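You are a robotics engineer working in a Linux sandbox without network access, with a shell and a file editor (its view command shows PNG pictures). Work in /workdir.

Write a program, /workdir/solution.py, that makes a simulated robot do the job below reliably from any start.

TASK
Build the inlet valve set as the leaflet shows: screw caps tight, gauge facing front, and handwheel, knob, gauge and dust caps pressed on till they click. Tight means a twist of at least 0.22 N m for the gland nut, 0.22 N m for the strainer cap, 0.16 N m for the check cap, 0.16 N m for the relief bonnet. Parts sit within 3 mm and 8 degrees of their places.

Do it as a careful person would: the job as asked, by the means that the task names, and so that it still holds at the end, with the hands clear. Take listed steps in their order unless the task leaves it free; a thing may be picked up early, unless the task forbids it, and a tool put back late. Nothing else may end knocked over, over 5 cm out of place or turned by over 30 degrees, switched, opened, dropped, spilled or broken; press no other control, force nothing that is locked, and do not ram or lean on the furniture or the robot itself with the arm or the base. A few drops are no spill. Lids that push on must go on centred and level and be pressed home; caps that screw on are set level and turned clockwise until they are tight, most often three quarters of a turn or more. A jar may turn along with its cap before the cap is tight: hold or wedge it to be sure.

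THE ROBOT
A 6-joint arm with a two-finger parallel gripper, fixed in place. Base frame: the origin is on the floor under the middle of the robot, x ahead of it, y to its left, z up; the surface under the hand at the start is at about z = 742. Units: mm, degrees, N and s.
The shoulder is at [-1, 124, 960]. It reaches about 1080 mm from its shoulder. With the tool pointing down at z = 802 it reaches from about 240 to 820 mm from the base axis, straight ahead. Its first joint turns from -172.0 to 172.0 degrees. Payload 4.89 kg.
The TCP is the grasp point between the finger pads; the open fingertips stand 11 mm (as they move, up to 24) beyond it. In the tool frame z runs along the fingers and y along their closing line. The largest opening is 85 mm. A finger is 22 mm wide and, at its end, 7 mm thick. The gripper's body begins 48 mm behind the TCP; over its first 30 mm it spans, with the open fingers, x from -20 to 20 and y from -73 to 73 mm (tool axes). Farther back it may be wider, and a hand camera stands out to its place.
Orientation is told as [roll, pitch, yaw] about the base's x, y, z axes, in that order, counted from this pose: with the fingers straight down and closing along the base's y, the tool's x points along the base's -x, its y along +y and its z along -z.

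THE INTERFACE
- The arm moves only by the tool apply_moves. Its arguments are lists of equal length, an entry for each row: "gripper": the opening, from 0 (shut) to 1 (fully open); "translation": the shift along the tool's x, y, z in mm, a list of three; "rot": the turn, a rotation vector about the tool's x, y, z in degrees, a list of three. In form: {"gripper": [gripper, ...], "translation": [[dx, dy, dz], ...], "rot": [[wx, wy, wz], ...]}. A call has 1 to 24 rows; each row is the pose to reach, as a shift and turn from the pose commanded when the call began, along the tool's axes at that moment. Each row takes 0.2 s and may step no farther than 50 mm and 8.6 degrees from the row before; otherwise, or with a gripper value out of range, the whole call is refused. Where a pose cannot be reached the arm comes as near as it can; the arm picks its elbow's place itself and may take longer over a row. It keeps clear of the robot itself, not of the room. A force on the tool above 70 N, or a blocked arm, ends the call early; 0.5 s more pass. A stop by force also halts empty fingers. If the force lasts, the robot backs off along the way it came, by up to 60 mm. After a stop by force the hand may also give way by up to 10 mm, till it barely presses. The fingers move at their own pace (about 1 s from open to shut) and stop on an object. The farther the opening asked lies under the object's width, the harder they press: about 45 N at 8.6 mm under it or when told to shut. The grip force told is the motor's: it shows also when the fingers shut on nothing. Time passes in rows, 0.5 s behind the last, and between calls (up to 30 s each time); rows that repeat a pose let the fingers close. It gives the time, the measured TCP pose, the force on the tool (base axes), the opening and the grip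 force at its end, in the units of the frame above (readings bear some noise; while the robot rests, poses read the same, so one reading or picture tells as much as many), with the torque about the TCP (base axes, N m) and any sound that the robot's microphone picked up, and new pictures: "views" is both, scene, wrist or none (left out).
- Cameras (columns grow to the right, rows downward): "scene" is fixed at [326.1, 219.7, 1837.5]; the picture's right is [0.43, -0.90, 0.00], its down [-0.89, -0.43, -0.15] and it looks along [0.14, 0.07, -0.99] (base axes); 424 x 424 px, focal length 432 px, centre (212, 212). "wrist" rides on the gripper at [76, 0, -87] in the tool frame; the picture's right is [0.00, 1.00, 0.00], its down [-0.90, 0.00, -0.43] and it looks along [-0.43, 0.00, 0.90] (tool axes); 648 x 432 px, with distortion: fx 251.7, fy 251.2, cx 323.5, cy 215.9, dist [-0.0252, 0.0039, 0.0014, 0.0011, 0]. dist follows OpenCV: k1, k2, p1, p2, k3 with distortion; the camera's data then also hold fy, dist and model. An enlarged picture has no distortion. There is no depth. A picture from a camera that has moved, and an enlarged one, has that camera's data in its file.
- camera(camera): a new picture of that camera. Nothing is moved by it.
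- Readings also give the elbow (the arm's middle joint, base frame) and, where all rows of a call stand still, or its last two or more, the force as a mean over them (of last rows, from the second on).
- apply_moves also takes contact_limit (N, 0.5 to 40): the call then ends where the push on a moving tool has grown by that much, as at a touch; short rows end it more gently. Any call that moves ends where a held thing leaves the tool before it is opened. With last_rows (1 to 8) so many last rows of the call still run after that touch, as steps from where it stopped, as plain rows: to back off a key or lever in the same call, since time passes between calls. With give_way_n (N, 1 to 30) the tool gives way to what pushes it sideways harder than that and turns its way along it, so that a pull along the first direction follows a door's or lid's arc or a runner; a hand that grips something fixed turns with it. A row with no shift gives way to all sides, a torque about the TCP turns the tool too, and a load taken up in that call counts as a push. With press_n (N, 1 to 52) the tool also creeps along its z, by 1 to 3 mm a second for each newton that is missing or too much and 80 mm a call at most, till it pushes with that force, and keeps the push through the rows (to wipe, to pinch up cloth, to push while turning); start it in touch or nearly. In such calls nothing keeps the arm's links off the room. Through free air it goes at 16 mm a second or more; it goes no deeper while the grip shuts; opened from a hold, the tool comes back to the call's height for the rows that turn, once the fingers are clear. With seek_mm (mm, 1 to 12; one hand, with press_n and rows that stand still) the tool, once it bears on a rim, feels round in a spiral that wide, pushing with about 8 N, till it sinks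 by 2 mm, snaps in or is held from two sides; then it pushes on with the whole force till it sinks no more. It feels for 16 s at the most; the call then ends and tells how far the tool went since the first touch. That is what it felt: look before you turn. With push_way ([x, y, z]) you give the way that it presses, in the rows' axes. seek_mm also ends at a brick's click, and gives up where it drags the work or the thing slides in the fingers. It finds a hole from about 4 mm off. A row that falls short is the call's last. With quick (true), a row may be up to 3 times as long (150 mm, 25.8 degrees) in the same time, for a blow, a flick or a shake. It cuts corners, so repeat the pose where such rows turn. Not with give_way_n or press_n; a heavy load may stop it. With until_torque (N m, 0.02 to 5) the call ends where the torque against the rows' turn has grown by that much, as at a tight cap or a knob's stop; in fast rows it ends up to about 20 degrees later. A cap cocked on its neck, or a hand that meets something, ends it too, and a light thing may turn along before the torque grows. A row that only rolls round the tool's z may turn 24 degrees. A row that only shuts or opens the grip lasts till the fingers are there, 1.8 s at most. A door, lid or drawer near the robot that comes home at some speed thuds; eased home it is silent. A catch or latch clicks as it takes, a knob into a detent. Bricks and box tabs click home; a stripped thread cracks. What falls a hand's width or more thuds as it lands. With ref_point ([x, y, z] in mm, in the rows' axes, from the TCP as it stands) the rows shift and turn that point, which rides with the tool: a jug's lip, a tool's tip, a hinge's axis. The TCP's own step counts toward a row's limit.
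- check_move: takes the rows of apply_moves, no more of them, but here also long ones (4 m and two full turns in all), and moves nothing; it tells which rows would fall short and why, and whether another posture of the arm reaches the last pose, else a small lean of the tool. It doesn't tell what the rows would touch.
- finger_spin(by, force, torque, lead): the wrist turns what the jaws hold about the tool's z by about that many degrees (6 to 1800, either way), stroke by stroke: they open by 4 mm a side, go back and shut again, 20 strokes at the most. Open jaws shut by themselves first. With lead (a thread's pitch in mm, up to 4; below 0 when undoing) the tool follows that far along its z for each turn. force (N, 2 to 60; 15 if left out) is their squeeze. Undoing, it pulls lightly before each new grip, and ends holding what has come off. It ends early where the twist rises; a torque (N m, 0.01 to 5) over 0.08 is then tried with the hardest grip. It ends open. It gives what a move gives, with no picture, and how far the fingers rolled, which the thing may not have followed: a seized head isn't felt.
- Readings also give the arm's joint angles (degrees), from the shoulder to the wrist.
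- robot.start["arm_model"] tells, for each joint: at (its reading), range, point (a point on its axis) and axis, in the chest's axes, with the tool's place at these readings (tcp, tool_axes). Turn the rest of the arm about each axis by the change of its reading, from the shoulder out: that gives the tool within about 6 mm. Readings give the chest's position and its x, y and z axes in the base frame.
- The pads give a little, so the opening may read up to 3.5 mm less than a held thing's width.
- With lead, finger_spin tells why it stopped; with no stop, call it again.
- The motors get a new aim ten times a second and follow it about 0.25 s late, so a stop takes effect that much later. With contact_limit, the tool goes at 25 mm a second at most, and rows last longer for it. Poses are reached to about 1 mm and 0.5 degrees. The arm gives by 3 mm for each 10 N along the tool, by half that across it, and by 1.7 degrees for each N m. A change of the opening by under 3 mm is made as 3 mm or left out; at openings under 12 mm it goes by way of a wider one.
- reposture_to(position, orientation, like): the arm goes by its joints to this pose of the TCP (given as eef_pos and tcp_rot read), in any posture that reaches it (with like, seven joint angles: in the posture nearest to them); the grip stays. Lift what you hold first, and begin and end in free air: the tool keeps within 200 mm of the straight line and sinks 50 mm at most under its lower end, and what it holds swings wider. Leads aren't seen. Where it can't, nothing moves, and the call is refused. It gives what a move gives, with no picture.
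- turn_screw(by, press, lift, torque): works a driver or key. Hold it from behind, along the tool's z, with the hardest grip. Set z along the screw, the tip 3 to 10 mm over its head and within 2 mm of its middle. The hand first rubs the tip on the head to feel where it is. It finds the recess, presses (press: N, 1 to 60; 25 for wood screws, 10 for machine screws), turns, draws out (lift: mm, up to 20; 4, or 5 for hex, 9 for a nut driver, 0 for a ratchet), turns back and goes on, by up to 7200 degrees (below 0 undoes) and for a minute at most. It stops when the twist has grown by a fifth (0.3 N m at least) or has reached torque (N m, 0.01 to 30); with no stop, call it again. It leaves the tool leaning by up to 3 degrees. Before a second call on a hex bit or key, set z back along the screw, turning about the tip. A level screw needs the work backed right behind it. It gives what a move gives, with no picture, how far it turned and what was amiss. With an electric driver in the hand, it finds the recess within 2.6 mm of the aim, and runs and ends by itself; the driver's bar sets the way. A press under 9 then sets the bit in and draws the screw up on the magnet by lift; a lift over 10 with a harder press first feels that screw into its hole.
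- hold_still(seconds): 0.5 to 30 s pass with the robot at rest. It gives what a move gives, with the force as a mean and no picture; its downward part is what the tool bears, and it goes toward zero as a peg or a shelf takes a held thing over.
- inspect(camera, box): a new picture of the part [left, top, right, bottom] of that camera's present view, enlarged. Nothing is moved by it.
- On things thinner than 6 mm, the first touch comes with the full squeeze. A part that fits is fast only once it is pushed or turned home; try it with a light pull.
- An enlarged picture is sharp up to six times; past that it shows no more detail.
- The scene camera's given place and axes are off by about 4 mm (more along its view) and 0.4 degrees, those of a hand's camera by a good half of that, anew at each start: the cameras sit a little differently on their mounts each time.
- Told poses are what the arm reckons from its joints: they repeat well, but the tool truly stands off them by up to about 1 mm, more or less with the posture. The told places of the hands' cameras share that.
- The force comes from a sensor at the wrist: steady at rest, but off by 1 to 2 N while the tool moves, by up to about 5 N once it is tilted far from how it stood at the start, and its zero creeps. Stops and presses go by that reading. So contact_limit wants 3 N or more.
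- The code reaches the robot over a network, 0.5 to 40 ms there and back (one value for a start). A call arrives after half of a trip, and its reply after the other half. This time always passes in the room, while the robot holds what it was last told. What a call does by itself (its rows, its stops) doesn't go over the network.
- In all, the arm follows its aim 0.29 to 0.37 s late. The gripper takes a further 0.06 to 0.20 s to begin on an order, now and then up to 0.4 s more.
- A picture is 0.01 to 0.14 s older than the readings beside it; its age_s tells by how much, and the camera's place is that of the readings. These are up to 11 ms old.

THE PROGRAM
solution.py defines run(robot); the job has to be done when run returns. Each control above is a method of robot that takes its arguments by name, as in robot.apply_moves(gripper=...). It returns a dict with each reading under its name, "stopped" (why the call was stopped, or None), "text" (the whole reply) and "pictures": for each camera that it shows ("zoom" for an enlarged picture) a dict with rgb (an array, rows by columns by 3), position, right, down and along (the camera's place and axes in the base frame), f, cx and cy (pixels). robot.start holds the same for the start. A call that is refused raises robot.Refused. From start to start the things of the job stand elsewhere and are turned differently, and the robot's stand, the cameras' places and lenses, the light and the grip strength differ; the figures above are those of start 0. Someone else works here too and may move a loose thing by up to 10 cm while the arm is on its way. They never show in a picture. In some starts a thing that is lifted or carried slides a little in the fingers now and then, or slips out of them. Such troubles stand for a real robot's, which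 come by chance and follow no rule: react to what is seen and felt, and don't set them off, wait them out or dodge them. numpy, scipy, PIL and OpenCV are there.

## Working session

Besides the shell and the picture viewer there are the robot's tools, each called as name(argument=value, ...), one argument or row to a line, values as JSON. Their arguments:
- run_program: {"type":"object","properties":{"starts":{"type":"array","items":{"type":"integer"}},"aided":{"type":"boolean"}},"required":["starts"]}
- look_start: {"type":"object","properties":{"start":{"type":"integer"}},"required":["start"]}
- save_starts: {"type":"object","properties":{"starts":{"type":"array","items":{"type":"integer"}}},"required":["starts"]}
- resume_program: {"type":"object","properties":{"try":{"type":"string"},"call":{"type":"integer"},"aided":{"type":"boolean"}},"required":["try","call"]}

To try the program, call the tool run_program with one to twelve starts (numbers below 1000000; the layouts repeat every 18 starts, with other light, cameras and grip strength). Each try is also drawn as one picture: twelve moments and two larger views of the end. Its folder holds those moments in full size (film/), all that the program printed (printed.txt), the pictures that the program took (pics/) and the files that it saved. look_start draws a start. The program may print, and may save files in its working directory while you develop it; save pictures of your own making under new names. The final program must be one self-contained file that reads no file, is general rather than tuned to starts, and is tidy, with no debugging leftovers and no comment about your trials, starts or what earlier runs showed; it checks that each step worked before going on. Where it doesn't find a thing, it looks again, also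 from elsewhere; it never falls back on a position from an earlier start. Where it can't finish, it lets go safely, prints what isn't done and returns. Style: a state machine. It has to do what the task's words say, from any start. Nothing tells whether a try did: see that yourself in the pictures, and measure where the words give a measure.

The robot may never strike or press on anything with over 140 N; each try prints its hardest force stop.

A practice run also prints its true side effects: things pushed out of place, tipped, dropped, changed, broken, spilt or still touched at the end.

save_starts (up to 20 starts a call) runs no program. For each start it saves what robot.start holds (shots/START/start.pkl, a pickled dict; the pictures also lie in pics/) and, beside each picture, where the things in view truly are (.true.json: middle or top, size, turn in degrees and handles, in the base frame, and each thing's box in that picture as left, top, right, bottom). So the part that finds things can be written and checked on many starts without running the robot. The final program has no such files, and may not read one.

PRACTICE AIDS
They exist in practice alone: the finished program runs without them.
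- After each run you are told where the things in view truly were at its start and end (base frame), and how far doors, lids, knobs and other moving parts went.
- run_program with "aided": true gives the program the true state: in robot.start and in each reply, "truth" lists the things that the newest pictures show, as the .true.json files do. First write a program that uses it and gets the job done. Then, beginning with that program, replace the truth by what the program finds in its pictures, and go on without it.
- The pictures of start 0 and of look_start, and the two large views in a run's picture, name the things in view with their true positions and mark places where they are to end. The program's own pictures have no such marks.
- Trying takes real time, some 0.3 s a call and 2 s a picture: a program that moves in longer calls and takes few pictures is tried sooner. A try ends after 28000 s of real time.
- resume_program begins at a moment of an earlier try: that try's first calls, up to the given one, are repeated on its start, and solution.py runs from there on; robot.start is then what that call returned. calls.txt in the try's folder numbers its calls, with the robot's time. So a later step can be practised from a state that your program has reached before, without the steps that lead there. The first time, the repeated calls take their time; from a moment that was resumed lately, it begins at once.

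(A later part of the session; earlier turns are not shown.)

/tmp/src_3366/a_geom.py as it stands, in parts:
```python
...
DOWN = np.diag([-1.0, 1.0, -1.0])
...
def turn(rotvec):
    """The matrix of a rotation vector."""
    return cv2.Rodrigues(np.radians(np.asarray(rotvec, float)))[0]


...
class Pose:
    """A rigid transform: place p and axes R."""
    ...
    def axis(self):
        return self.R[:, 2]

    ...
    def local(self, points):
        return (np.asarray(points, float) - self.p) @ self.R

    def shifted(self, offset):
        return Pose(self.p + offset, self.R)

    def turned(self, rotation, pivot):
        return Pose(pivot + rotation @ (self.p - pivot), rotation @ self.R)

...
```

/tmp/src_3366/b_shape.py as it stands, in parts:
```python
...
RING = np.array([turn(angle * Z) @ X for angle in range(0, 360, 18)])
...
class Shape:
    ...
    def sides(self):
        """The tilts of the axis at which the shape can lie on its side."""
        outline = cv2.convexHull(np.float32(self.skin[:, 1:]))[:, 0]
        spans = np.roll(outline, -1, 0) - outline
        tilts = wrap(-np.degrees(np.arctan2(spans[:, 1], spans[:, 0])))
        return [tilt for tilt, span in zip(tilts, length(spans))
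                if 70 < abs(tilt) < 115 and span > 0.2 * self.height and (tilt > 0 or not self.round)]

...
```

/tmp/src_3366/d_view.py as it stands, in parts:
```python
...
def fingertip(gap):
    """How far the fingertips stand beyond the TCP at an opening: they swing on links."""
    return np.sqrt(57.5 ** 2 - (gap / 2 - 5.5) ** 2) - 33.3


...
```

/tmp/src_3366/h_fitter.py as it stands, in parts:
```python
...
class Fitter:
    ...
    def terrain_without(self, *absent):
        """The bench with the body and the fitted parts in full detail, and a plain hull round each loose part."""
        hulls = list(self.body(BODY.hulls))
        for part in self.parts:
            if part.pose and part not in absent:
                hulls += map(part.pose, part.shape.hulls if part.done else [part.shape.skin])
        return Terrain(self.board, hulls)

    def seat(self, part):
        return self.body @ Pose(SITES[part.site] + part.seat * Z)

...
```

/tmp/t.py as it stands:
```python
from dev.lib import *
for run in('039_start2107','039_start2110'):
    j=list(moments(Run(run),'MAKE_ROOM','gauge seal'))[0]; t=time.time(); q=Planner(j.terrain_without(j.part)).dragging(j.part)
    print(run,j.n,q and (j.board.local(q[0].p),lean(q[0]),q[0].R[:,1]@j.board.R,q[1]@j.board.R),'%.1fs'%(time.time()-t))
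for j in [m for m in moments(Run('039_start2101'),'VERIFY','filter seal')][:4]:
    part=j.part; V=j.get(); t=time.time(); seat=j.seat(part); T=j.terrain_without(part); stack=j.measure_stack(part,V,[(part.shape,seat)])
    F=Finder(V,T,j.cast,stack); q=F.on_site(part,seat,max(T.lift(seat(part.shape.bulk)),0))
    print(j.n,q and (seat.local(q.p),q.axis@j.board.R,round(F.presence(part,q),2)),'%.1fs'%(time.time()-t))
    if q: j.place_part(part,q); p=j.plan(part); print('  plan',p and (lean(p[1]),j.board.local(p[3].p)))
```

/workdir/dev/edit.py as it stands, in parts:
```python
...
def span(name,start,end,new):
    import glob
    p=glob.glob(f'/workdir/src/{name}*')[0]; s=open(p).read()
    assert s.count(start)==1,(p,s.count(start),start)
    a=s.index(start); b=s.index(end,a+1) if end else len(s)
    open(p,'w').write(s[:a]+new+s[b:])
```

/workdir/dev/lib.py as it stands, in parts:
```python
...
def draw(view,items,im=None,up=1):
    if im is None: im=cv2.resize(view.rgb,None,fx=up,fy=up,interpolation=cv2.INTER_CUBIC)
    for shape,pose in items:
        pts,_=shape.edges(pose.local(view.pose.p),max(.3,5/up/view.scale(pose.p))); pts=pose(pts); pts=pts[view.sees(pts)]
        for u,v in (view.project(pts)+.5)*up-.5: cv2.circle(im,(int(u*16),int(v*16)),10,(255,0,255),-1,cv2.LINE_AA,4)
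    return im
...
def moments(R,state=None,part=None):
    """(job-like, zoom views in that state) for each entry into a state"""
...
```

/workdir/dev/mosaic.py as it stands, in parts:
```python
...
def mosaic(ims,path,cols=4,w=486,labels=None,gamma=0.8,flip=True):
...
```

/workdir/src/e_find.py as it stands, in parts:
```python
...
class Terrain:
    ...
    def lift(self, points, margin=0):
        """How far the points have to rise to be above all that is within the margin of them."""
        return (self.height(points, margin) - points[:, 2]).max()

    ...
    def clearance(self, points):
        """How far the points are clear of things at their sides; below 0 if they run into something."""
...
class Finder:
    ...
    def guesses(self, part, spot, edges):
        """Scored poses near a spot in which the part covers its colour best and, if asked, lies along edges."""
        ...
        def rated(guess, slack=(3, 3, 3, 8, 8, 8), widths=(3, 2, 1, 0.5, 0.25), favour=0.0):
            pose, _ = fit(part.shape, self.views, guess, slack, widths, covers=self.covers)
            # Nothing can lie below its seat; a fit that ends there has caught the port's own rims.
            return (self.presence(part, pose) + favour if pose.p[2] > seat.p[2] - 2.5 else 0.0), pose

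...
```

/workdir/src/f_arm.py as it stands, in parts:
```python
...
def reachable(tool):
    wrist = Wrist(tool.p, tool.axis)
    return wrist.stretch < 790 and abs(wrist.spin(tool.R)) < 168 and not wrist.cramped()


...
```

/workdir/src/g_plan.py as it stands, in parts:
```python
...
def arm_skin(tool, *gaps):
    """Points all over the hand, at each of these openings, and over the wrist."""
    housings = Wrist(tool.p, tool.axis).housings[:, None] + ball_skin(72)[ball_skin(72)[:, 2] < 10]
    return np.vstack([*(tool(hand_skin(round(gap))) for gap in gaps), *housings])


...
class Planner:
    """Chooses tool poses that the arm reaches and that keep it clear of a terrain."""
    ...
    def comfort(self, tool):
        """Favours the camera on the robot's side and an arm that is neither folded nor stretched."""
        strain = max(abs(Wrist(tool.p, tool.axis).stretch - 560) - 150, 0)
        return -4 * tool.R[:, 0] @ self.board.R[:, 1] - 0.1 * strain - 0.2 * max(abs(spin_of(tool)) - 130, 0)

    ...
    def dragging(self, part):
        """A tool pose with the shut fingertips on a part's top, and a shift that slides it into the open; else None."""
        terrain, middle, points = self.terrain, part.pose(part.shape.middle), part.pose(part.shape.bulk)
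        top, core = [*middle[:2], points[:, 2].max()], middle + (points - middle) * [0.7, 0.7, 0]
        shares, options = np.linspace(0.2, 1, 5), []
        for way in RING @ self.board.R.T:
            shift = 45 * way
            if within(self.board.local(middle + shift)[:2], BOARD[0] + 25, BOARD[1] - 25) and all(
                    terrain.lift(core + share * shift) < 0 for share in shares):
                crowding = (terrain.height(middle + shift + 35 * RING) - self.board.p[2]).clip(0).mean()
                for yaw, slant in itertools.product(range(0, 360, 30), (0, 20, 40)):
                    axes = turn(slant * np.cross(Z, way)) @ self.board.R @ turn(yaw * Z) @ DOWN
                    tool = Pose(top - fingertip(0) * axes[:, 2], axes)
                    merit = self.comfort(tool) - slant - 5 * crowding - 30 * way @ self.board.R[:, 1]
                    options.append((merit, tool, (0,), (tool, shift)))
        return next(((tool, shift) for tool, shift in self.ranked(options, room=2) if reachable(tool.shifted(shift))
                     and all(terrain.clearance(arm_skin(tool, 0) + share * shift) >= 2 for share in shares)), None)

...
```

```bash
cd /workdir; sed -n 1,428p src/e_find.py
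```

```text
# ----------------------------------------------------------------------------- finding things

# The board's frame has x to the right along the board, y away from the robot and z = 0 on its top.
BOARD = np.array([[-380.0, -70], [380, 260]])
BOARD_THICKNESS = 12.0
BENCH_HEIGHT = 750.0
WORK_AREA = np.array([[-490.0, -228], [560, 262]])
WALL = -545.0
BODY_ON_BOARD = Pose([0, 155, 0])
BODY_PLATE = (-164, 93, 164, 193, 5)  # blocks are given as left, front, right, back, height
PLATE_LABELS = [(x - 23, 99, x + 23, 113, 6) for x, _, _ in PORTS.values()]
BODY_BLOCKS = [(-150, 137, 150, 173, 41), (-108, 109, -90, 140, 32), (90, 109, 108, 140, 32)]
BLOCKS = [
    (*BOARD.ravel(), 0), BODY_PLATE, *BODY_BLOCKS,
    *((x, y, x + 29, y + 8, 8) for x in (-172, 143) for y in (84, 194)),  # the stops at the plate's corners
    *((x, y, x + 8, y + 29, 8) for x in (-173, 165) for y in (84, 173)),
    *((-340, 268 + y, 340, 520, 1.9 * y + 10) for y in range(0, 140, 10)),  # the leaning leaflet
    (440, 0, 720, 520, 90),  # the laundry
]
HOLDERS = [  # x, y, radius, height
    (-100, 0, 12.5, 9), (100, 0, 12.5, 9), (205, 150, 7.5, 9), (345, 150, 15, 16),
    (-205, 150, 4, 10), (205, 75, 4, 10), (-275, 75, 9.5, 8), (205, 0, 15.5, 4),
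]


def block(sides):
    return corners((*sides[:2], 0), sides[2:])


def disc(radius):
    return np.uint8(length(grid((-radius, -radius), (radius, radius), 1)) < radius + 0.5)


def grid(low, high, step):
    return np.stack(np.meshgrid(*(np.arange(a, b + 1e-6, step) for a, b in zip(low, high)), indexing="ij"), -1)


def within(points, low, high):
    return ((points >= low) & (points <= high)).all(-1)


class Terrain:
    """The heights of everything on the bench, in 1 mm cells of the board's frame."""

    LOW, HIGH = np.array([-700, -420]), np.array([720, 520])

    def __init__(self, board, hulls):
        self.board = board
        self.heights = np.full(self.HIGH - self.LOW, -BOARD_THICKNESS, np.float32)
        for sides in BLOCKS:
            self.stamp(block(sides))
        for x, y, radius, height in HOLDERS:
            self.stamp(Solid([(radius, 0), (radius, height)], Pose([x, y, 0])).hulls()[0])
        for hull in hulls:
            self.stamp(board.local(hull))
        self.grown = {0: self.heights}

    def stamp(self, points):
        cells = np.int32(np.round(np.clip(points[:, :2], self.LOW, self.HIGH - 1) - self.LOW))
        low, high = cells.min(0), cells.max(0) + 1
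        patch = self.heights[low[0]:high[0], low[1]:high[1]]
        raised = cv2.fillConvexPoly(patch.copy(), cv2.convexHull((cells - low)[:, ::-1]), float(points[:, 2].max()))
        np.maximum(patch, raised, out=patch)

    def height(self, points, margin=0):
        """The z of the highest thing within the margin of each point."""
        if margin not in self.grown:
            self.grown[margin] = cv2.dilate(self.heights, disc(margin))
        cells = np.int32(np.round(np.clip(self.board.local(points)[..., :2], self.LOW, self.HIGH - 1) - self.LOW))
        return self.grown[margin][cells[..., 0], cells[..., 1]] + self.board.p[2]

    def lift(self, points, margin=0):
        """How far the points have to rise to be above all that is within the margin of them."""
        return (self.height(points, margin) - points[:, 2]).max()

    def from_wall(self, points):
        return self.board.local(points)[:, 0].min() - WALL

    def clearance(self, points):
        """How far the points are clear of things at their sides; below 0 if they run into something."""
        clear = -1
        for margin in (0, 2, 4, 7, 12):
            if self.lift(points, margin) > 0 or self.from_wall(points) < margin:
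                break
            clear = margin
        return clear

    def hides(self, points, eye):
        rays = points[:, None] + np.arange(20, 170, 5)[:, None] * unit(eye - points)[:, None]
        return (self.height(rays) > rays[..., 2]).any(1)


def match_board(views, step=5.0):
    """The pose of the wooden rectangle that best matches the views, and how well it does (up to 1)."""
    cells = grid((-500, -1200, BENCH_HEIGHT), (1400, 1200, BENCH_HEIGHT), step)[:, :, 0]
    wood = np.zeros(cells.shape[:2], np.float32)
    for view in views:
        redness, seen = sample(view.tones(1.0), view.project(cells))[..., 1], view.sees(cells)
        middling, high = np.percentile(view.tones(1.0)[..., 1], (40, 96))
        wood = np.maximum(wood, np.float32(seen * np.clip(3 * (redness - middling) / (high - middling) - 0.7, 0, 1)))
    half = (BOARD[1] - BOARD[0]) / 2
    patch = grid((-460, -460, 0), (460, 460, 0), step)[:, :, 0]

    def match(yaw):
        axes = turn(yaw * Z)
        outside = (np.abs(patch @ axes)[..., :2] - half).max(-1)
        template = np.float32(np.clip(-outside / step, -1, 1) * (outside < 40))
        scores = cv2.filter2D(wood, -1, template, borderType=cv2.BORDER_CONSTANT) / (outside < 0).sum()
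        middle = cells[np.unravel_index(scores.argmax(), scores.shape)]
        if axes[:, 1] @ middle < 0:
            axes = turn(180 * Z) @ axes
        return scores.max(), yaw, Pose(middle - axes[:, :2] @ BOARD.mean(0), axes)

    rough = max(map(match, np.arange(0, 180, 6.0)))[1]
    score, _, pose = max(map(match, rough + np.arange(-4, 4.1, 0.5)))
    return pose, score


def doubled(x, y):
    """Vectors at twice the angles of these, so that opposite ones count alike."""
    return np.stack([x * x - y * y, 2 * x * y], -1)


def edge_directions(view, point):
    """For each pixel of a view: the direction (see doubled) across the edges within about a mm of it."""
    blur = view.blur(point)
    down, right = np.gradient(view.tones(blur) * np.float32(blur), axis=(0, 1))
    field = doubled(right, down).sum(2) / ((right ** 2 + down ** 2).sum(2, keepdims=True) + 0.03 ** 2)
    return cv2.GaussianBlur(field, (0, 0), 0.7 * view.scale(point))


def edge_normals(view, points, tangents):
    """The directions (see doubled) across some edges, as a view shows them."""
    along = unit(view.project(points + 0.1 * tangents) - view.project(points))
    return doubled(-along[:, 1], along[:, 0])


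def scan_for_body(view, rough):
    """The rough pose of the body, shifted to where its edges lie best along those of a view."""
    points, tangents = BODY.edges(rough.local(view.pose.p), 5.0)
    points, tangents = rough(points), tangents @ rough.R.T
    wanted = edge_normals(view, points, tangents) * view.sees(points)[:, None]
    shown = edge_directions(view, rough(PORT_TOP * Z))

    def agreement(shift):
        return (wanted * sample(shown, view.project(points + shift)[None])).sum()

    return rough.shifted(max(grid((-24, -24, -15), (24, 24, 15), 1.5)[:, :, ::2].reshape(-1, 3), key=agreement))


def match_body(views, rough):
    """The share of the body's edges found, with the body's pose and the camera's offset on its mount."""
    def attempt(body):
        change, share = align(BODY, views, lambda change: body.nudged(change[:6]),
                              [5, 5, 5, 0, 0, 1, 3, 3, 3, 0.3, 0.3, 0.3], (3, 3, 2, 2, 1.5, 1.2, 0.8, 0.4, 0.2),
                              camera=lambda change, view: view.told.nudged(change[6:]))
        return share, body.nudged(change[:6]), change[6:]

    return best_first(map(attempt, [scan_for_body(view, rough) for view in views]))[0]


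def colour_cast(views, board):
    """How the hue of the board's wood differs from the usual one."""
    points = board(grid((-370, -60, 0), (370, 80, 0), 10).reshape(1, -1, 3))
    tones = np.vstack([sample(view.tones(0.8), view.project(points))[view.sees(points)] for view in views])
    return np.median(tones, 0)[1:] - USUAL_WOOD


def right_way_up(part, pose):
    """The same pose with the axis upward, if the part is alike at both ends."""
    if part.reversible and pose.axis[2] < 0:
        return pose @ Pose(part.shape.height * Z, DOWN)
    return pose


@functools.cache
def likeness_table(part_hues):
    """How much each hue (see View.hues) speaks for a part, before each backdrop (see Finder.backdrop)."""
    hues = grid((-2.56, -2.56), (2.54, 2.54), 0.02).reshape(-1, 2)

    def distance(hue):
        span = np.subtract(hue[1], hue[0])
        return length(hues - hue[0] - np.clip((hues - hue[0]) @ span / (span @ span), 0, 1)[:, None] * span)

    own = np.min([distance(hue) for hue in part_hues], 0)
    bench = np.minimum(distance(WOOD), distance(TABLE)).clip(0, 0.15 + 0.08 * length(part_hues).max())
    other = np.minimum(bench, [bench, distance(PLATE), distance(GREY), distance(BRASS)])
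    return np.float32(np.clip(0.45 + 1.5 * (other - own) / (other + own + 0.02), 0, 1))


def best_first(scored):
    return sorted(scored, key=lambda entry: -entry[0])


def silhouette(outlines, size):
    mask = np.zeros((size, size), np.uint8)
    for outline in outlines:
        cv2.fillConvexPoly(mask, cv2.convexHull(np.int32(16 * outline)), 1, shift=4)
    return mask


class Patch:
    """The square of a view round a point, resampled at some pixels for each mm."""

    def __init__(self, view, point, half, density):
        self.view, self.density = view, density
        self.size = 2 * int(half * density) + 1
        self.step = view.scale(point) / density
        self.origin = view.project(point) - self.size // 2 * self.step

    def cut(self, image):
        return sample(image, self.origin + self.step * np.indices((self.size, self.size)).T)

    def project(self, points):
        return (self.view.project(points) - self.origin) / self.step

    def masks(self, shape, pose):
        """Where the shape shows, and the band round that."""
        inside = silhouette(self.project(pose(shape.hulls)), self.size)
        if shape.bore.any():
            top, foot = (silhouette([self.project(pose(shape.bore + z * Z))], self.size) for z in (shape.height, 0))
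            inside -= inside & top & foot
        return inside > 0, cv2.dilate(inside, disc(int(3.4 * self.density))) > inside

    def template(self, shape, pose, edges):
        """Weights that set the shape's silhouette against the band round it and, if asked, follow its edges."""
        inside, band = self.masks(shape, pose)
        weights = np.zeros((self.size, self.size, 3 if edges else 1), np.float32)
        weights[..., 0] = inside / max(inside.sum(), 1) - band / max(band.sum(), 1)
        if edges:
            points, tangents = shape.edges(pose.local(self.view.pose.p), 2.0)
            columns, rows = np.int32(np.clip(self.project(pose(points)) + 0.5, 0, self.size - 1)).T
            normals = edge_normals(self.view, pose(points), tangents @ pose.R.T)
            np.add.at(weights[..., 1:], (rows, columns), 2 * normals / len(points))
        return weights


class Finder:
    """Finds parts in a set of views by their colour, their silhouette and their edges."""

    def __init__(self, views, terrain, cast, covers=None):
        self.views, self.terrain, self.cast = views, terrain, cast
        self.covers = covers or [(terrain, Pose())]
        self.colours = {view: np.int32(self.backdrop(view)) * 256 ** 2 + view.hues(cast) for view in views}
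        self.hues = self.maps = None

    def backdrop(self, view):
        """For each pixel of a view, what is there if no part is: bench (0), plate (1), label (2) or body (3)."""
        board, kinds = self.terrain.board, np.zeros(view.rgb.shape[:2], np.uint8)
        brass = [*BODY_ON_BOARD(BODY.hulls), *map(block, BODY_BLOCKS)]
        for kind, hulls in enumerate(([block(BODY_PLATE)], map(block, PLATE_LABELS), brass), 1):
            for hull in map(board, hulls):
                if view.pose.local(hull)[:, 2].min() > 10:
                    cv2.fillConvexPoly(kinds, cv2.convexHull(np.int32(view.project(hull))), kind)
        return kinds

    def likeness(self, view, part):
        """For each pixel of a view: how much its hue speaks for the part."""
        if part.hues != self.hues:
            self.hues = part.hues
            self.maps = {view: likeness_table(part.hues).take(colours) for view, colours in self.colours.items()}
        return self.maps[view]

    def on_plate(self, point):
        """Whether a part at this point has the grey plate behind it, so that edges have to stand in for colour."""
        x, y, z = self.terrain.board.local(point)
        left, front, right, back, _ = BODY_PLATE
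        return left < x < right and front - 20 < y < back and z < 40

    def witnesses(self, point):
        """The nearest views that show a point."""
        around = point + 9 * np.vstack([np.eye(3), -np.eye(3)[:2]])
        views = [view for view in self.views
                 if view.sees(around, 15).all() and self.terrain.hides(around, view.pose.p).mean() < 0.5]
        return sorted(views, key=lambda view: length(view.pose.p - point))[:3]

    def spots(self, part):
        """The spots on the bench over which the part's colour shows."""
        board = self.terrain.board
        ground = board(grid((*WORK_AREA[0], 0), (*WORK_AREA[1], 0), 4)[:, :, 0])
        ground[..., 2] = self.terrain.height(ground)
        peak = np.zeros(ground.shape[:2])
        for height in (4, 0.7 * part.shape.height):
            points = ground + height * Z
            seen = np.array([view.sees(points) for view in self.views])
            alike = [sample(self.likeness(view, part), view.project(points)) for view in self.views]
            alike = (seen * alike).sum(0) / np.maximum(seen.sum(0), 1.5)
            peak = np.maximum(peak, ndimage.gaussian_filter(alike, 1.4) - ndimage.gaussian_filter(alike, 7))
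        peak *= ground[..., 2] < board.p[2] + 45
        best = (peak == ndimage.maximum_filter(peak, 7)) & (peak > 0.12)
        return ground[best][np.argsort(-peak[best])][:36]

    def guesses(self, part, spot, edges):
        """Scored poses near a spot in which the part covers its colour best and, if asked, lies along edges."""
        shape = part.shape
        shifts = grid((-24, -24, -16), (24, 24, 12), 2)[:, :, ::2].reshape(-1, 3)
        centre = spot + shape.middle / 2
        frames = []
        for view in self.witnesses(centre):
            small, large = (Patch(view, centre, 1.3 * shape.bound + extra, 0.6) for extra in (6, 42))
            layers = [self.likeness(view, part)] + ([edge_directions(view, centre)] if edges else [])
            frames.append((small, np.dstack([large.cut(layer) for layer in layers]),
                           large.project(centre + shifts)[None] - small.size // 2))
        found = []
        for tilt in [0, *shape.sides()] + [180] * (not part.reversible):
            yaws = [0] if shape.round and tilt % 180 == 0 else range(0, 180 if part.reversible else 360, 15)
            best = []
            for yaw in yaws:
                pose = shape.resting(self.terrain.board.R @ turn(yaw * Z) @ turn(tilt * X), spot)
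                scores = -0.004 * np.abs(shifts[:, 2])
                for small, layers, offsets in frames:
                    matches = cv2.matchTemplate(layers, small.template(shape, pose, edges), cv2.TM_CCORR)
                    scores = scores + sample(matches, offsets)[0] / len(frames)
                best.append((scores.max(), pose.shifted(shifts[scores.argmax()])))
            scores = np.array([score for score, _ in best])
            found += [best[k] for k in np.flatnonzero(scores == ndimage.maximum_filter(scores, 7, mode="wrap"))]
        return best_first(found)[:4]

    def refine(self, part, guess, views):
        """Lays a guess on the edges, at rest as guessed or else leaning on something, and rates it."""
        level, _ = fit(part.shape, views, guess, [3, 3, 3, 0, 0, 8], (2, 1, 0.5, 0.25), covers=self.covers)
        leaning, _ = fit(part.shape, views, guess, [3, 3, 3, 8, 8, 8], (2, 1.3, 0.8, 0.5, 0.25), covers=self.covers)
        doubt = 0.02 if abs(guess.axis[2]) < 0.9 else 0.1 + 0.2 * (angle_between(leaning.axis, level.axis) < 8)
        rated = [(self.rate(part, level, views), level), (self.rate(part, leaning, views) - doubt, leaning)]
        return best_first(rated)[0]

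    def rate(self, part, pose, views):
        return np.mean([self.mark(part, pose, view) for view in views])

    def mark(self, part, pose, view):
        """How well the part in this pose explains a view: about 2 if it is there, and about 1 or less if not."""
        shape = part.shape
        trace = Trace(view, shape, pose, 1.0, self.covers)
        if len(trace.points) <= 5:
            return 0.0
        share = trace.firmness().mean()

        patch = Patch(view, pose(shape.middle), 1.2 * shape.bound + 6, 2.0)
        inside, band = patch.masks(shape, pose)
        alike, tones = patch.cut(self.likeness(view, part)), patch.cut(view.tones(view.blur(pose.p)))
        contrast = alike[inside].mean() - alike[band].mean()
        if GREY in part.hues and self.on_plate(pose(shape.middle)):
            contrast = max(contrast, share)

        slope = np.hypot(*map(length, np.gradient(tones, axis=(0, 1))))
        edges = slope ** 4 / (slope ** 4 + 0.08 ** 4) * cv2.dilate(np.uint8(inside), disc(3))
        drawn = np.zeros(inside.shape, np.uint8)
        drawn[tuple(np.int32(np.clip(patch.project(pose(trace.points)) + 0.5, 0, patch.size - 1)).T[::-1])] = 1
        explained = (edges * cv2.dilate(drawn, disc(2))).sum() / (edges.sum() + 1)

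        shades = tones[..., 0] - (tones[band, :2].sum(1).mean() - self.cast[0] - USUAL_WOOD[0])
        amiss = abs(shades[inside].mean() - np.clip(shades[inside].mean(), *part.shade))
        if not shape.round:
            dial = pose @ shape.solids[-1].pose
            facing = np.sign(dial.local(view.pose.p)[2])
            whiteness = np.median(sample(shades, patch.project(dial(12 * RING + 11 * facing * Z))[None]))
            amiss -= facing * np.clip(whiteness - 0.1, -0.2, 0.2)
        return share + contrast + 0.5 * explained - amiss

    def candidates(self, part, spots, expected=()):
        """Rated poses of the part, from the expected ones and from guesses near the spots; the best come first."""
        guesses = []
        for score, pose in best_first(guess for spot in spots for guess in self.guesses(part, spot, len(spots) < 4)):
            if score > 0.25 and not any(similar(pose, other, 6) for other in guesses):
                guesses.append(pose)
        found = []
        for guess in [*expected, *guesses[:12]]:
            views = self.witnesses(guess(part.shape.middle))
            if views:
                found.append(self.refine(part, guess, views))
        return best_first(found)

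    def sort_out(self, parts):
        """A pose for each of the parts, or None; the surest sightings claim their spots first."""
        sightings = []
        for part in parts:
            for rating, pose in self.candidates(part, self.spots(part)):
                middle = pose(part.shape.middle)
                if rating > 0.9 and within(self.terrain.board.local(middle)[:2], *WORK_AREA):
                    doubt = 0.25 * sum(length(middle - miss) < 15 for miss in part.misses)
                    detour = 1e-5 * length(middle - self.terrain.board(BODY_ON_BOARD(SITES[part.site])))
                    sightings.append((rating - doubt - detour, part, pose))
        poses = dict.fromkeys(parts)
        for _, part, pose in best_first(sightings):
            if not poses[part] and not any(place and overlap(part.shape, pose, other.shape, place)
                                           for other, place in poses.items()):
                poses[part] = right_way_up(part, pose)
        return poses

    def on_site(self, part, seat, perch):
        """The part's pose if it shows in its seat, or up to the height of the perch over that; else None."""
        def rated(guess, slack=(3, 3, 3, 8, 8, 8), widths=(3, 2, 1, 0.5, 0.25), favour=0.0):
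            pose, _ = fit(part.shape, self.views, guess, slack, widths, covers=self.covers)
            # Nothing can lie below its seat; a fit that ends there has caught the port's own rims.
            return (self.presence(part, pose) + favour if pose.p[2] > seat.p[2] - 2.5 else 0.0), pose

        raised = [seat.shifted(height * Z) for height in np.linspace(0, perch, int(perch / 5) + 2)]
        found = [rated(seat, (0.7, 0.7, 0.7, 1, 1, 3), (1, 0.5, 0.25), 0.1), *map(rated, raised)]
        if best_first(found)[0][0] < 0.8:
            found += [rated(pose.turned(turn(30 * side), pose.p), favour=-0.15)
                      for pose in raised[-2:] for side in RING[::4]]
        rating, pose = best_first(found)[0]
        return pose if rating > 0.58 else None

    def presence(self, part, pose):
        """Like a rating, for a part that may be mostly covered: 1 or more if it is there, and about 0 if not.

        Its colour speaks for it and so, if that shows, do its edges; edges that it should hide speak against it.
        """
        shape, marks = part.shape, []
        for view in self.views:
            edges = Trace(view, shape, pose, 1.0, self.covers).firmness()
            points = pose(shape.surface)
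            points = points[view.shows(points, [(shape, pose), *self.covers])]
            if len(edges) <= 5 or not len(points):
                continue
            colour = sample(self.likeness(view, part), view.project(points)[None]).mean()
            if shape.patterned:
                lines = view.project(points[:, None] + np.linspace(-1.5, 1.5, 7)[:, None] * pose.axis)
                colour *= np.mean(np.ptp(sample(view.tones(0.8)[..., 0], lines), axis=1) > 0.05)
            unhidden = []
            for cover, place in self.covers:
                trace = Trace(view, cover, place, 1.0, [entry for entry in self.covers if entry[0] is not cover])
                unhidden += list(trace.firmness()[~view.shows(place(trace.points), [(shape, pose)])])
            marks.append(colour + min(edges.mean(), 2 * colour) - np.mean(unhidden or 0))
        return sum(marks) / len(self.views)
```

```bash
cd /workdir; mkdir -p /tmp/v; cat > /tmp/t2.py <<'E'
from dev.lib import *
ims=[]
j=list(moments(Run('039_start2107'),'MAKE_ROOM','gauge seal'))[0]
part=j.part; T=j.terrain_without(part); P=Planner(T)
middle, points = part.pose(part.shape.middle), part.pose(part.shape.bulk)
print(j.board.local(middle), part.pose.axis@j.board.R)
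top, core = [*middle[:2], points[:, 2].max()], middle + (points - middle) * [0.7, 0.7, 0]
shares=np.linspace(0.2,1,5)
for way in RING@j.board.R.T:
    shift=45*way
    lifts=[T.lift(core+s*shift) for s in shares]
    if max(lifts)<0:
        res=[]
        for yaw, slant in itertools.product(range(0, 360, 30), (0, 20, 40)):
            axes = turn(slant * np.cross(Z, way)) @ j.board.R @ turn(yaw * Z) @ DOWN
            tool = Pose(top - fingertip(0) * axes[:, 2], axes)
            c=min(T.clearance(arm_skin(tool,0)+s*shift) for s in [0,*shares])
            if c>=0: res.append((yaw,slant,c,reachable(tool),reachable(tool.shifted(shift))))
        print(way@j.board.R,res)
    else: print(way@j.board.R,'blocked',np.round(lifts,1))
for p in j.parts:
    if p.pose and not p.done: print(p.name,j.board.local(p.pose.p))
k=[m for m in moments(Run('039_start2107'),'LOCATE','gauge seal') if m.n<j.n][-1]
for v in k.get(): ims.append(draw(v,[(part.shape,part.pose)]))
for j in [m for m in moments(Run('039_start2101'),'VERIFY','filter seal')][:2]:
    ims+= [v.rgb for v in j.get()]
mosaic(ims,'/tmp/v/a.png',3) if 0 else None
H=430
ims=[cv2.resize(i,(H,H)) for i in ims]
cv2.imwrite('/tmp/v/a.png',np.vstack([np.hstack(ims[:3]),np.hstack(ims[3:6])])[...,::-1])
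E
./py /tmp/t2.py
```

```text
[130.94 116.3    6.82] [0. 0. 1.]
[ 1. -0.  0.] blocked [-1.8 -1.8  1.2  1.2  1.2]
[0.95 0.31 0.  ] []
[0.81 0.59 0.  ] blocked [-1.8 43.5 43.5 34.2 -1.8]
[0.59 0.81 0.  ] blocked [43.5 59.2 59.2 59.2 59.2]
[0.31 0.95 0.  ] blocked [43.5 59.2 59.2 59.2 59.2]
[-0.  1.  0.] blocked [43.5 59.2 59.2 59.2 59.2]
[-0.31  0.95  0.  ] blocked [43.5 59.2 59.2 59.2 59.2]
[-0.59  0.81  0.  ] blocked [43.5 59.2 59.2 59.2 59.2]
[-0.81  0.59  0.  ] blocked [-1.8 43.5 35.7 34.2 43.5]
[-0.95  0.31  0.  ] blocked [35.7 49.2 49.2 49.2 35.7]
[-1.  0.  0.] blocked [35.7 49.2 49.2 49.2 49.2]
[-0.95 -0.31  0.  ] blocked [35.7 49.2 49.2 49.2 49.2]
[-0.81 -0.59  0.  ] blocked [35.7 49.2 49.2 49.2 49.2]
[-0.59 -0.81  0.  ] blocked [-1.8 35.7 35.7 35.7 -6.8]
[-0.31 -0.95  0.  ] []
[-0. -1.  0.] [(0, 20, 0, True, True), (150, 20, 0, True, True), (180, 20, 0, True, True), (330, 20, 0, True, True)]
[ 0.31 -0.95  0.  ] blocked [-1.8  1.2  1.2  1.2  1.2]
[ 0.59 -0.81  0.  ] blocked [-1.8  1.2  1.2  1.2  1.2]
[ 0.81 -0.59  0.  ] blocked [-1.8 -1.8  1.2  1.2  1.2]
[ 0.95 -0.31  0.  ] blocked [-1.8 -1.8  1.2  1.2  1.2]
gauge seal [130.94 116.3    4.47]
check spring [-164.    234.56    0.3 ]
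relief spring [ 55.02 -56.42   0.69]
spring collar [204.87 149.59   8.93]
gland nut [-300.05  -29.46   -0.74]
strainer cap [-275.04  150.43   -1.08]
check cap [-28.97  -9.82  -0.42]
relief bonnet [ 281.83 -208.6     9.88]
handwheel [-344.76  150.3    -0.36]
test knob [299.99  60.05   0.44]
pressure gauge [345.19 149.33   2.27]
blue dust cap [-330.91   67.16   -0.67]
red dust cap [266.27  -1.24  -0.11]
```

View /tmp/v/a.png

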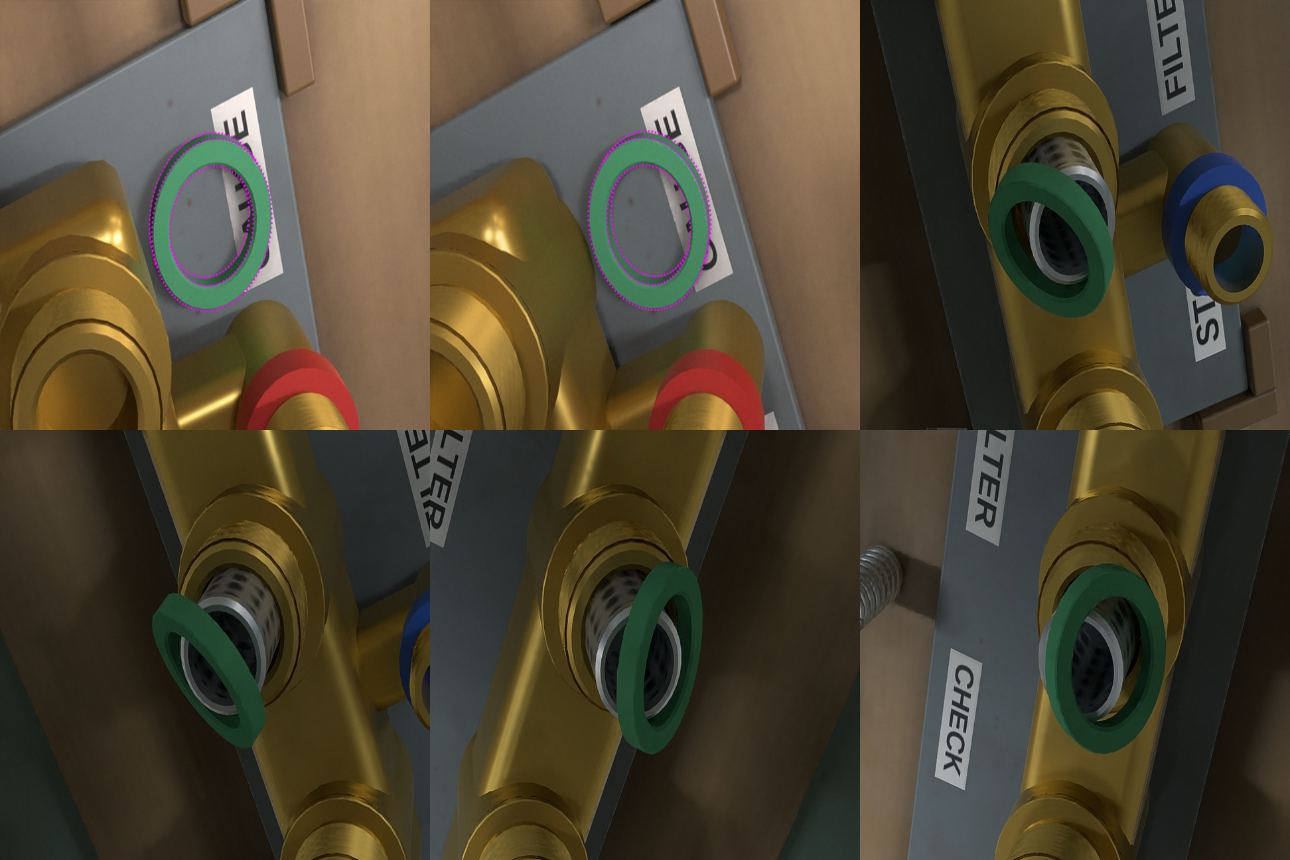

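```bash
cd /workdir; cat > /tmp/e.py <<'E'
from dev.edit import sub, span
import inspect, dev.edit
print(inspect.getsource(dev.edit))
E
./py /tmp/e.py; sed -n 1,144p src/b_shape.py | grep -n "def sides" -A14; cat dev/t_ver5.py
```

```text
def sub(name,*pairs):
    import glob
    p=glob.glob(f'/workdir/src/{name}*')[0] if '/' not in name else name; s=open(p).read()
    for a,b in zip(pairs[::2],pairs[1::2]):
        assert s.count(a)==1,(p,s.count(a),a)
        s=s.replace(a,b)
    open(p,'w').write(s)
def span(name,start,end,new):
    import glob
    p=glob.glob(f'/workdir/src/{name}*')[0]; s=open(p).read()
    assert s.count(start)==1,(p,s.count(start),start)
    a=s.index(start); b=s.index(end,a+1) if end else len(s)
    open(p,'w').write(s[:a]+new+s[b:])

119:    def sides(self):
120-        """The tilts of the axis at which the shape can lie on its side."""
121-        outline = cv2.convexHull(np.float32(self.skin[:, 1:]))[:, 0]
122-        spans = np.roll(outline, -1, 0) - outline
123-        tilts = wrap(-np.degrees(np.arctan2(spans[:, 1], spans[:, 0])))
124-        return [tilt for tilt, span in zip(tilts, length(spans))
125-                if 70 < abs(tilt) < 115 and span > 0.2 * self.height and (tilt > 0 or not self.round)]
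126-
127-    def resting(self, axes, spot):
128-        """The pose with these axes that rests on a level surface, with its middle over the spot."""
129-        return Pose(spot - [*(axes @ self.middle)[:2], (self.skin @ axes[2]).min()], axes)
130-
131-
132-def overlap(shape, pose, other, place):
133-    """Whether two posed shapes take up much the same room."""
"""Replays the absent probes of run 032 through the present on_site."""
from dev.lib import *
import os
from multiprocessing import Pool
cv2.setNumThreads(1); got=[]; ob=best_first
def spy(s):
    o=ob(s); got.append(o[0][0]); return o
Finder.on_site.__globals__['best_first']=spy
def one(run):
    R=Run(run); M=list(moments(R)); out=[]
    for name,variant,there,_,_,n in pickle.load(open(R.d+'/probes.pkl','rb')):
        if there: continue
        j=[m for m in M if m.n<=n][-1]; part=j.part; assert part.name==name
        V=[R.view(k,j.mount) for k in [k for k in j.ns if k>n][:2]]; t=time.time()
        seat=j.seat(part); T=j.terrain_without(part); stack=j.measure_stack(part,V,[(part.shape,seat)]); seat=Pose([*stack[0][1].p[:2],seat.p[2]],seat.R)
        q=Finder(V,T,j.cast,stack).on_site(part,seat,max(T.lift(seat(part.shape.bulk)),0)); out.append((name,got[-1],bool(q),time.time()-t))
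    return out
O=sum(Pool(2).map(one,sorted(os.path.basename(d) for d in glob.glob('runs/032*')),1),[])
print(len(O),'absent,',sum(o[2] for o in O),'accepted; slowest %.1fs'%max(o[3] for o in O)); print('; '.join('%s %.2f'%(p.name,max(o[1] for o in O if o[0]==p.name)) for p in leaflet()))
```

```bash
cd /workdir; cat > /tmp/e.py <<'E'
from dev.edit import sub, span
sub('e_',
'''    def guesses(self, part, spot, edges):
''','''    def guesses(self, part, spot, edges, tilts=None):
''',
'''        for tilt in [0, *shape.sides()] + [180] * (not part.reversible):
            yaws = [0] if shape.round and tilt % 180 == 0 else range(0, 180 if part.reversible else 360, 15)
''','''        for tilt in tilts or [0, *shape.sides()] + [180] * (not part.reversible):
            period = 180 if part.reversible and tilt > 70 else 360
            yaws = [0] if shape.round and tilt % 180 == 0 else range(0, period, 15)
''',
'''            found += [rated(pose.turned(turn(30 * side), pose.p), favour=-0.15)
                      for pose in raised[-2:] for side in RING[::4]]
''','''            cocked = self.guesses(part, seat.p + perch / 2 * Z, edges=True, tilts=(20, 40, 60))
            found += [rated(guess, favour=-0.3) for _, guess in cocked]
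''',
'''        """The part's pose if it shows in its seat, or up to the height of the perch over that; else None."""
''','''        """The part's pose if it shows in its seat or, level or cocked, up to the perch's height over it; else None."""
''')
span('g_','''                for yaw, slant in itertools.product(range(0, 360, 30), (0, 20, 40)):''','''        return next(((tool, shift) for''',
'''                for yaw, slant, ahead in itertools.product(range(0, 360, 30), (0, 20, 40), aheads):
                    axes = turn(slant * np.cross(Z, way)) @ self.board.R @ turn(yaw * Z) @ DOWN
                    tool = Pose(top + ahead * way - fingertip(0) * axes[:, 2], axes)
                    merit = self.comfort(tool) - slant - ahead - 5 * crowding - 30 * way @ self.board.R[:, 1]
                    options.append((merit, tool, (0,), (tool, shift)))
''')
sub('g_','''        shares, options = np.linspace(0.2, 1, 5), []
''','''        aheads = (0, 0.8 * part.shape.radius) if abs(part.pose.axis[2]) > 0.9 else (0,)
        shares, options = np.linspace(0.2, 1, 5), []
''')
E
./py /tmp/e.py; ./py /tmp/t.py
```

```text
039_start2107 385 (array([130.94,  95.47,  31.66]), np.float64(19.999999999999996), array([-0.5 , -0.81, -0.3 ]), array([ -0., -45.,   0.])) 0.2s
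039_start2110 432 (array([129.84,  85.21,  31.67]), np.float64(19.999999999999993), array([-1.,  0., -0.]), array([ -0., -45.,   0.])) 0.2s
237 (array([-0.73,  3.8 , 10.43]), array([-0.26,  0.66,  0.7 ]), np.float64(1.54)) 1.4s
  plan (np.float64(20.359687852954455), array([-150.  ,   30.  ,    7.41]))
458 None 1.2s
500 (array([-0.79,  4.26,  9.83]), array([-0.25,  0.66,  0.71]), np.float64(1.59)) 1.2s
  plan (np.float64(19.951897184954877), array([-150.  ,   30.  ,    7.41]))
542 (array([-1.04,  3.82,  9.77]), array([-0.27,  0.67,  0.69]), np.float64(1.53)) 1.4s
  plan (np.float64(21.35730266775981), array([-150.  ,   30.  ,    7.41]))
```

```bash
cd /workdir; ./py dev/t_ver5.py; ./build resume=039_start2101:VERIFY:"filter seal" stop=LOCATE:"gauge seal"
```

```text
225 absent, 0 accepted; slowest 3.9s
seat bush 0.00; strainer basket 0.49; check poppet 0.00; relief piston 0.00; tap spindle 0.06; filter seal 0.00; gauge seal 0.00; check spring 0.10; relief spring 0.00; spring collar 0.27; gland nut 0.20; strainer cap 0.14; check cap 0.21; relief bonnet 0.25; handwheel 0.00; test knob -0.24; pressure gauge 0.10; blue dust cap 0.14; red dust cap 0.17
call 237
```

```bash
cd /workdir; sed -i 's/favour=-0.3) for _, guess in cocked/favour=-0.5) for _, guess in cocked/' src/e_find.py; grep -n "favour=-0.5" src/e_find.py; ./build resume=039_start2101:VERIFY:"filter seal" stop=LOCATE:"gauge seal"
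```

```text
402:            found += [rated(guess, favour=-0.5) for _, guess in cocked]
call 237
```

resume_program(
  try="039_start2101",
  call=237,
)

```text
start 2101: the program ran to its end; ended at 538 s after 87 calls; force stops 0; side effects: none; picture: runs/041_start2101/film.png
truly, at the start (base frame, mm): seat bush middle [342.0, 337.0, 760.0], turned 75.0 degrees; tap spindle middle [224.0, 501.0, 748.0], turned 20.0 degrees; strainer basket middle [631.0, 390.0, 769.0], turned 87.0 degrees; fibre seal middle [448.0, 245.0, 763.0], turned -59.0 degrees; fibre seal middle [550.0, 73.0, 763.0], turned -59.0 degrees; check poppet middle [341.0, 238.0, 757.0], turned 53.0 degrees; check spring middle [549.0, 219.0, 766.0], turned 30.0 degrees; relief piston middle [470.0, -17.0, 747.0], turned -66.0 degrees; relief spring middle [552.0, -106.0, 747.0], turned 122.0 degrees; spring collar middle [733.0, 60.0, 765.0], turned -59.0 degrees; gland nut middle [268.0, 374.0, 760.0], turned 84.0 degrees; tap handwheel middle [451.0, 532.0, 759.0], turned -59.0 degrees; strainer cap middle [487.0, 472.0, 770.0], turned -59.0 degrees; check cap middle [485.0, 168.0, 771.0], turned 86.0 degrees; relief bonnet middle [711.0, -9.0, 769.0], turned -145.0 degrees; test knob middle [676.0, -138.0, 760.0], turned -59.0 degrees
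truly, at the end (base frame, mm): seat bush middle [565.0, 351.0, 808.0], turned 73.0 degrees; tap spindle middle [565.0, 351.0, 834.0], turned -93.0 degrees; strainer basket middle [599.0, 294.0, 817.0], turned 87.0 degrees; fibre seal middle [599.0, 294.0, 821.0], turned -105.0 degrees; fibre seal middle [550.0, 73.0, 763.0], turned -59.0 degrees; check poppet middle [633.0, 238.0, 817.0], turned 53.0 degrees; check spring middle [549.0, 219.0, 766.0], turned 30.0 degrees; relief piston middle [666.0, 182.0, 826.0], turned -132.0 degrees; relief spring middle [552.0, -106.0, 747.0], turned 122.0 degrees; spring collar middle [733.0, 60.0, 765.0], turned -59.0 degrees; gland nut middle [268.0, 374.0, 760.0], turned 84.0 degrees; tap handwheel middle [452.0, 532.0, 759.0], turned -59.0 degrees; strainer cap middle [487.0, 472.0, 770.0], turned -59.0 degrees; check cap middle [520.0, 154.0, 771.0], turned 85.0 degrees; relief bonnet middle [711.0, -9.0, 769.0], turned -145.0 degrees; test knob middle [676.0, -138.0, 760.0], turned -59.0 degrees
filter seal, SET_DOWN: the part slipped out of the fingers
```

```bash
cd /workdir; ./build resume=039_start2107:MAKE_ROOM:"gauge seal" stop=LOCATE:"check spring"
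```

```text
call 385
```

resume_program(
  try="039_start2107",
  call=385,
)

```text
start 2107: the program ran to its end; ended at 1132 s after 252 calls; force stops 0; side effects: none; picture: runs/042_start2107/film.png
truly, at the start (base frame, mm): seat bush middle [492.0, 191.0, 768.0], turned -60.0 degrees; tap spindle middle [451.0, 299.0, 786.0], turned 68.0 degrees; strainer basket middle [464.0, 362.0, 777.0], turned -48.0 degrees; fibre seal middle [505.0, 282.0, 771.0], turned -53.0 degrees; fibre seal middle [624.0, 122.0, 771.0], turned -53.0 degrees; check poppet middle [459.0, 254.0, 777.0], turned -116.0 degrees; check spring middle [654.0, 473.0, 774.0], turned -77.0 degrees; relief piston middle [593.0, 158.0, 786.0], turned -129.0 degrees; relief spring middle [553.0, 124.0, 776.0], turned -80.0 degrees; spring collar middle [807.0, 127.0, 773.0], turned -53.0 degrees; gland nut middle [319.0, 465.0, 774.0], turned -95.0 degrees; tap handwheel middle [478.0, 568.0, 767.0], turned -53.0 degrees; strainer cap middle [520.0, 512.0, 778.0], turned -53.0 degrees; check cap middle [539.0, 219.0, 779.0], turned -130.0 degrees; relief bonnet middle [596.0, -139.0, 765.0], turned -70.0 degrees; test knob middle [771.0, -75.0, 768.0], turned -53.0 degrees
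truly, at the end (base frame, mm): seat bush middle [610.0, 400.0, 816.0], turned -53.0 degrees; tap spindle middle [610.0, 400.0, 842.0], turned 68.0 degrees; strainer basket middle [650.0, 347.0, 825.0], turned -52.0 degrees; fibre seal middle [650.0, 347.0, 828.0], turned -49.0 degrees; fibre seal middle [767.0, 188.0, 828.0], turned -100.0 degrees; check poppet middle [689.0, 295.0, 825.0], turned -131.0 degrees; check spring middle [654.0, 473.0, 774.0], turned -77.0 degrees; relief piston middle [729.0, 242.0, 834.0], turned -129.0 degrees; spring collar middle [807.0, 127.0, 773.0], turned -53.0 degrees; gland nut middle [361.0, 424.0, 774.0], turned -101.0 degrees; tap handwheel middle [478.0, 568.0, 767.0], turned -53.0 degrees; strainer cap middle [520.0, 512.0, 778.0], turned -53.0 degrees; check cap middle [539.0, 219.0, 779.0], turned -130.0 degrees; relief bonnet middle [596.0, -139.0, 765.0], turned -70.0 degrees; test knob middle [792.0, -2.0, 768.0], turned -67.0 degrees; pressure gauge middle [891.0, 15.0, 802.0], turned -53.0 degrees
gauge seal: it lies in a nook
gauge seal, LOCATE: the part isn't where it was last seen
gauge seal: it lies in a nook
gauge seal, LOCATE: the part isn't where it was last seen
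gauge seal: it lies in a nook
gauge seal, LOCATE: the part isn't where it was last seen
gauge seal: it lies in a nook
gauge seal, PICK: the fingers didn't close on the part as expected
gauge seal, INSERT: the part doesn't sit in the fingers as it was taken
```

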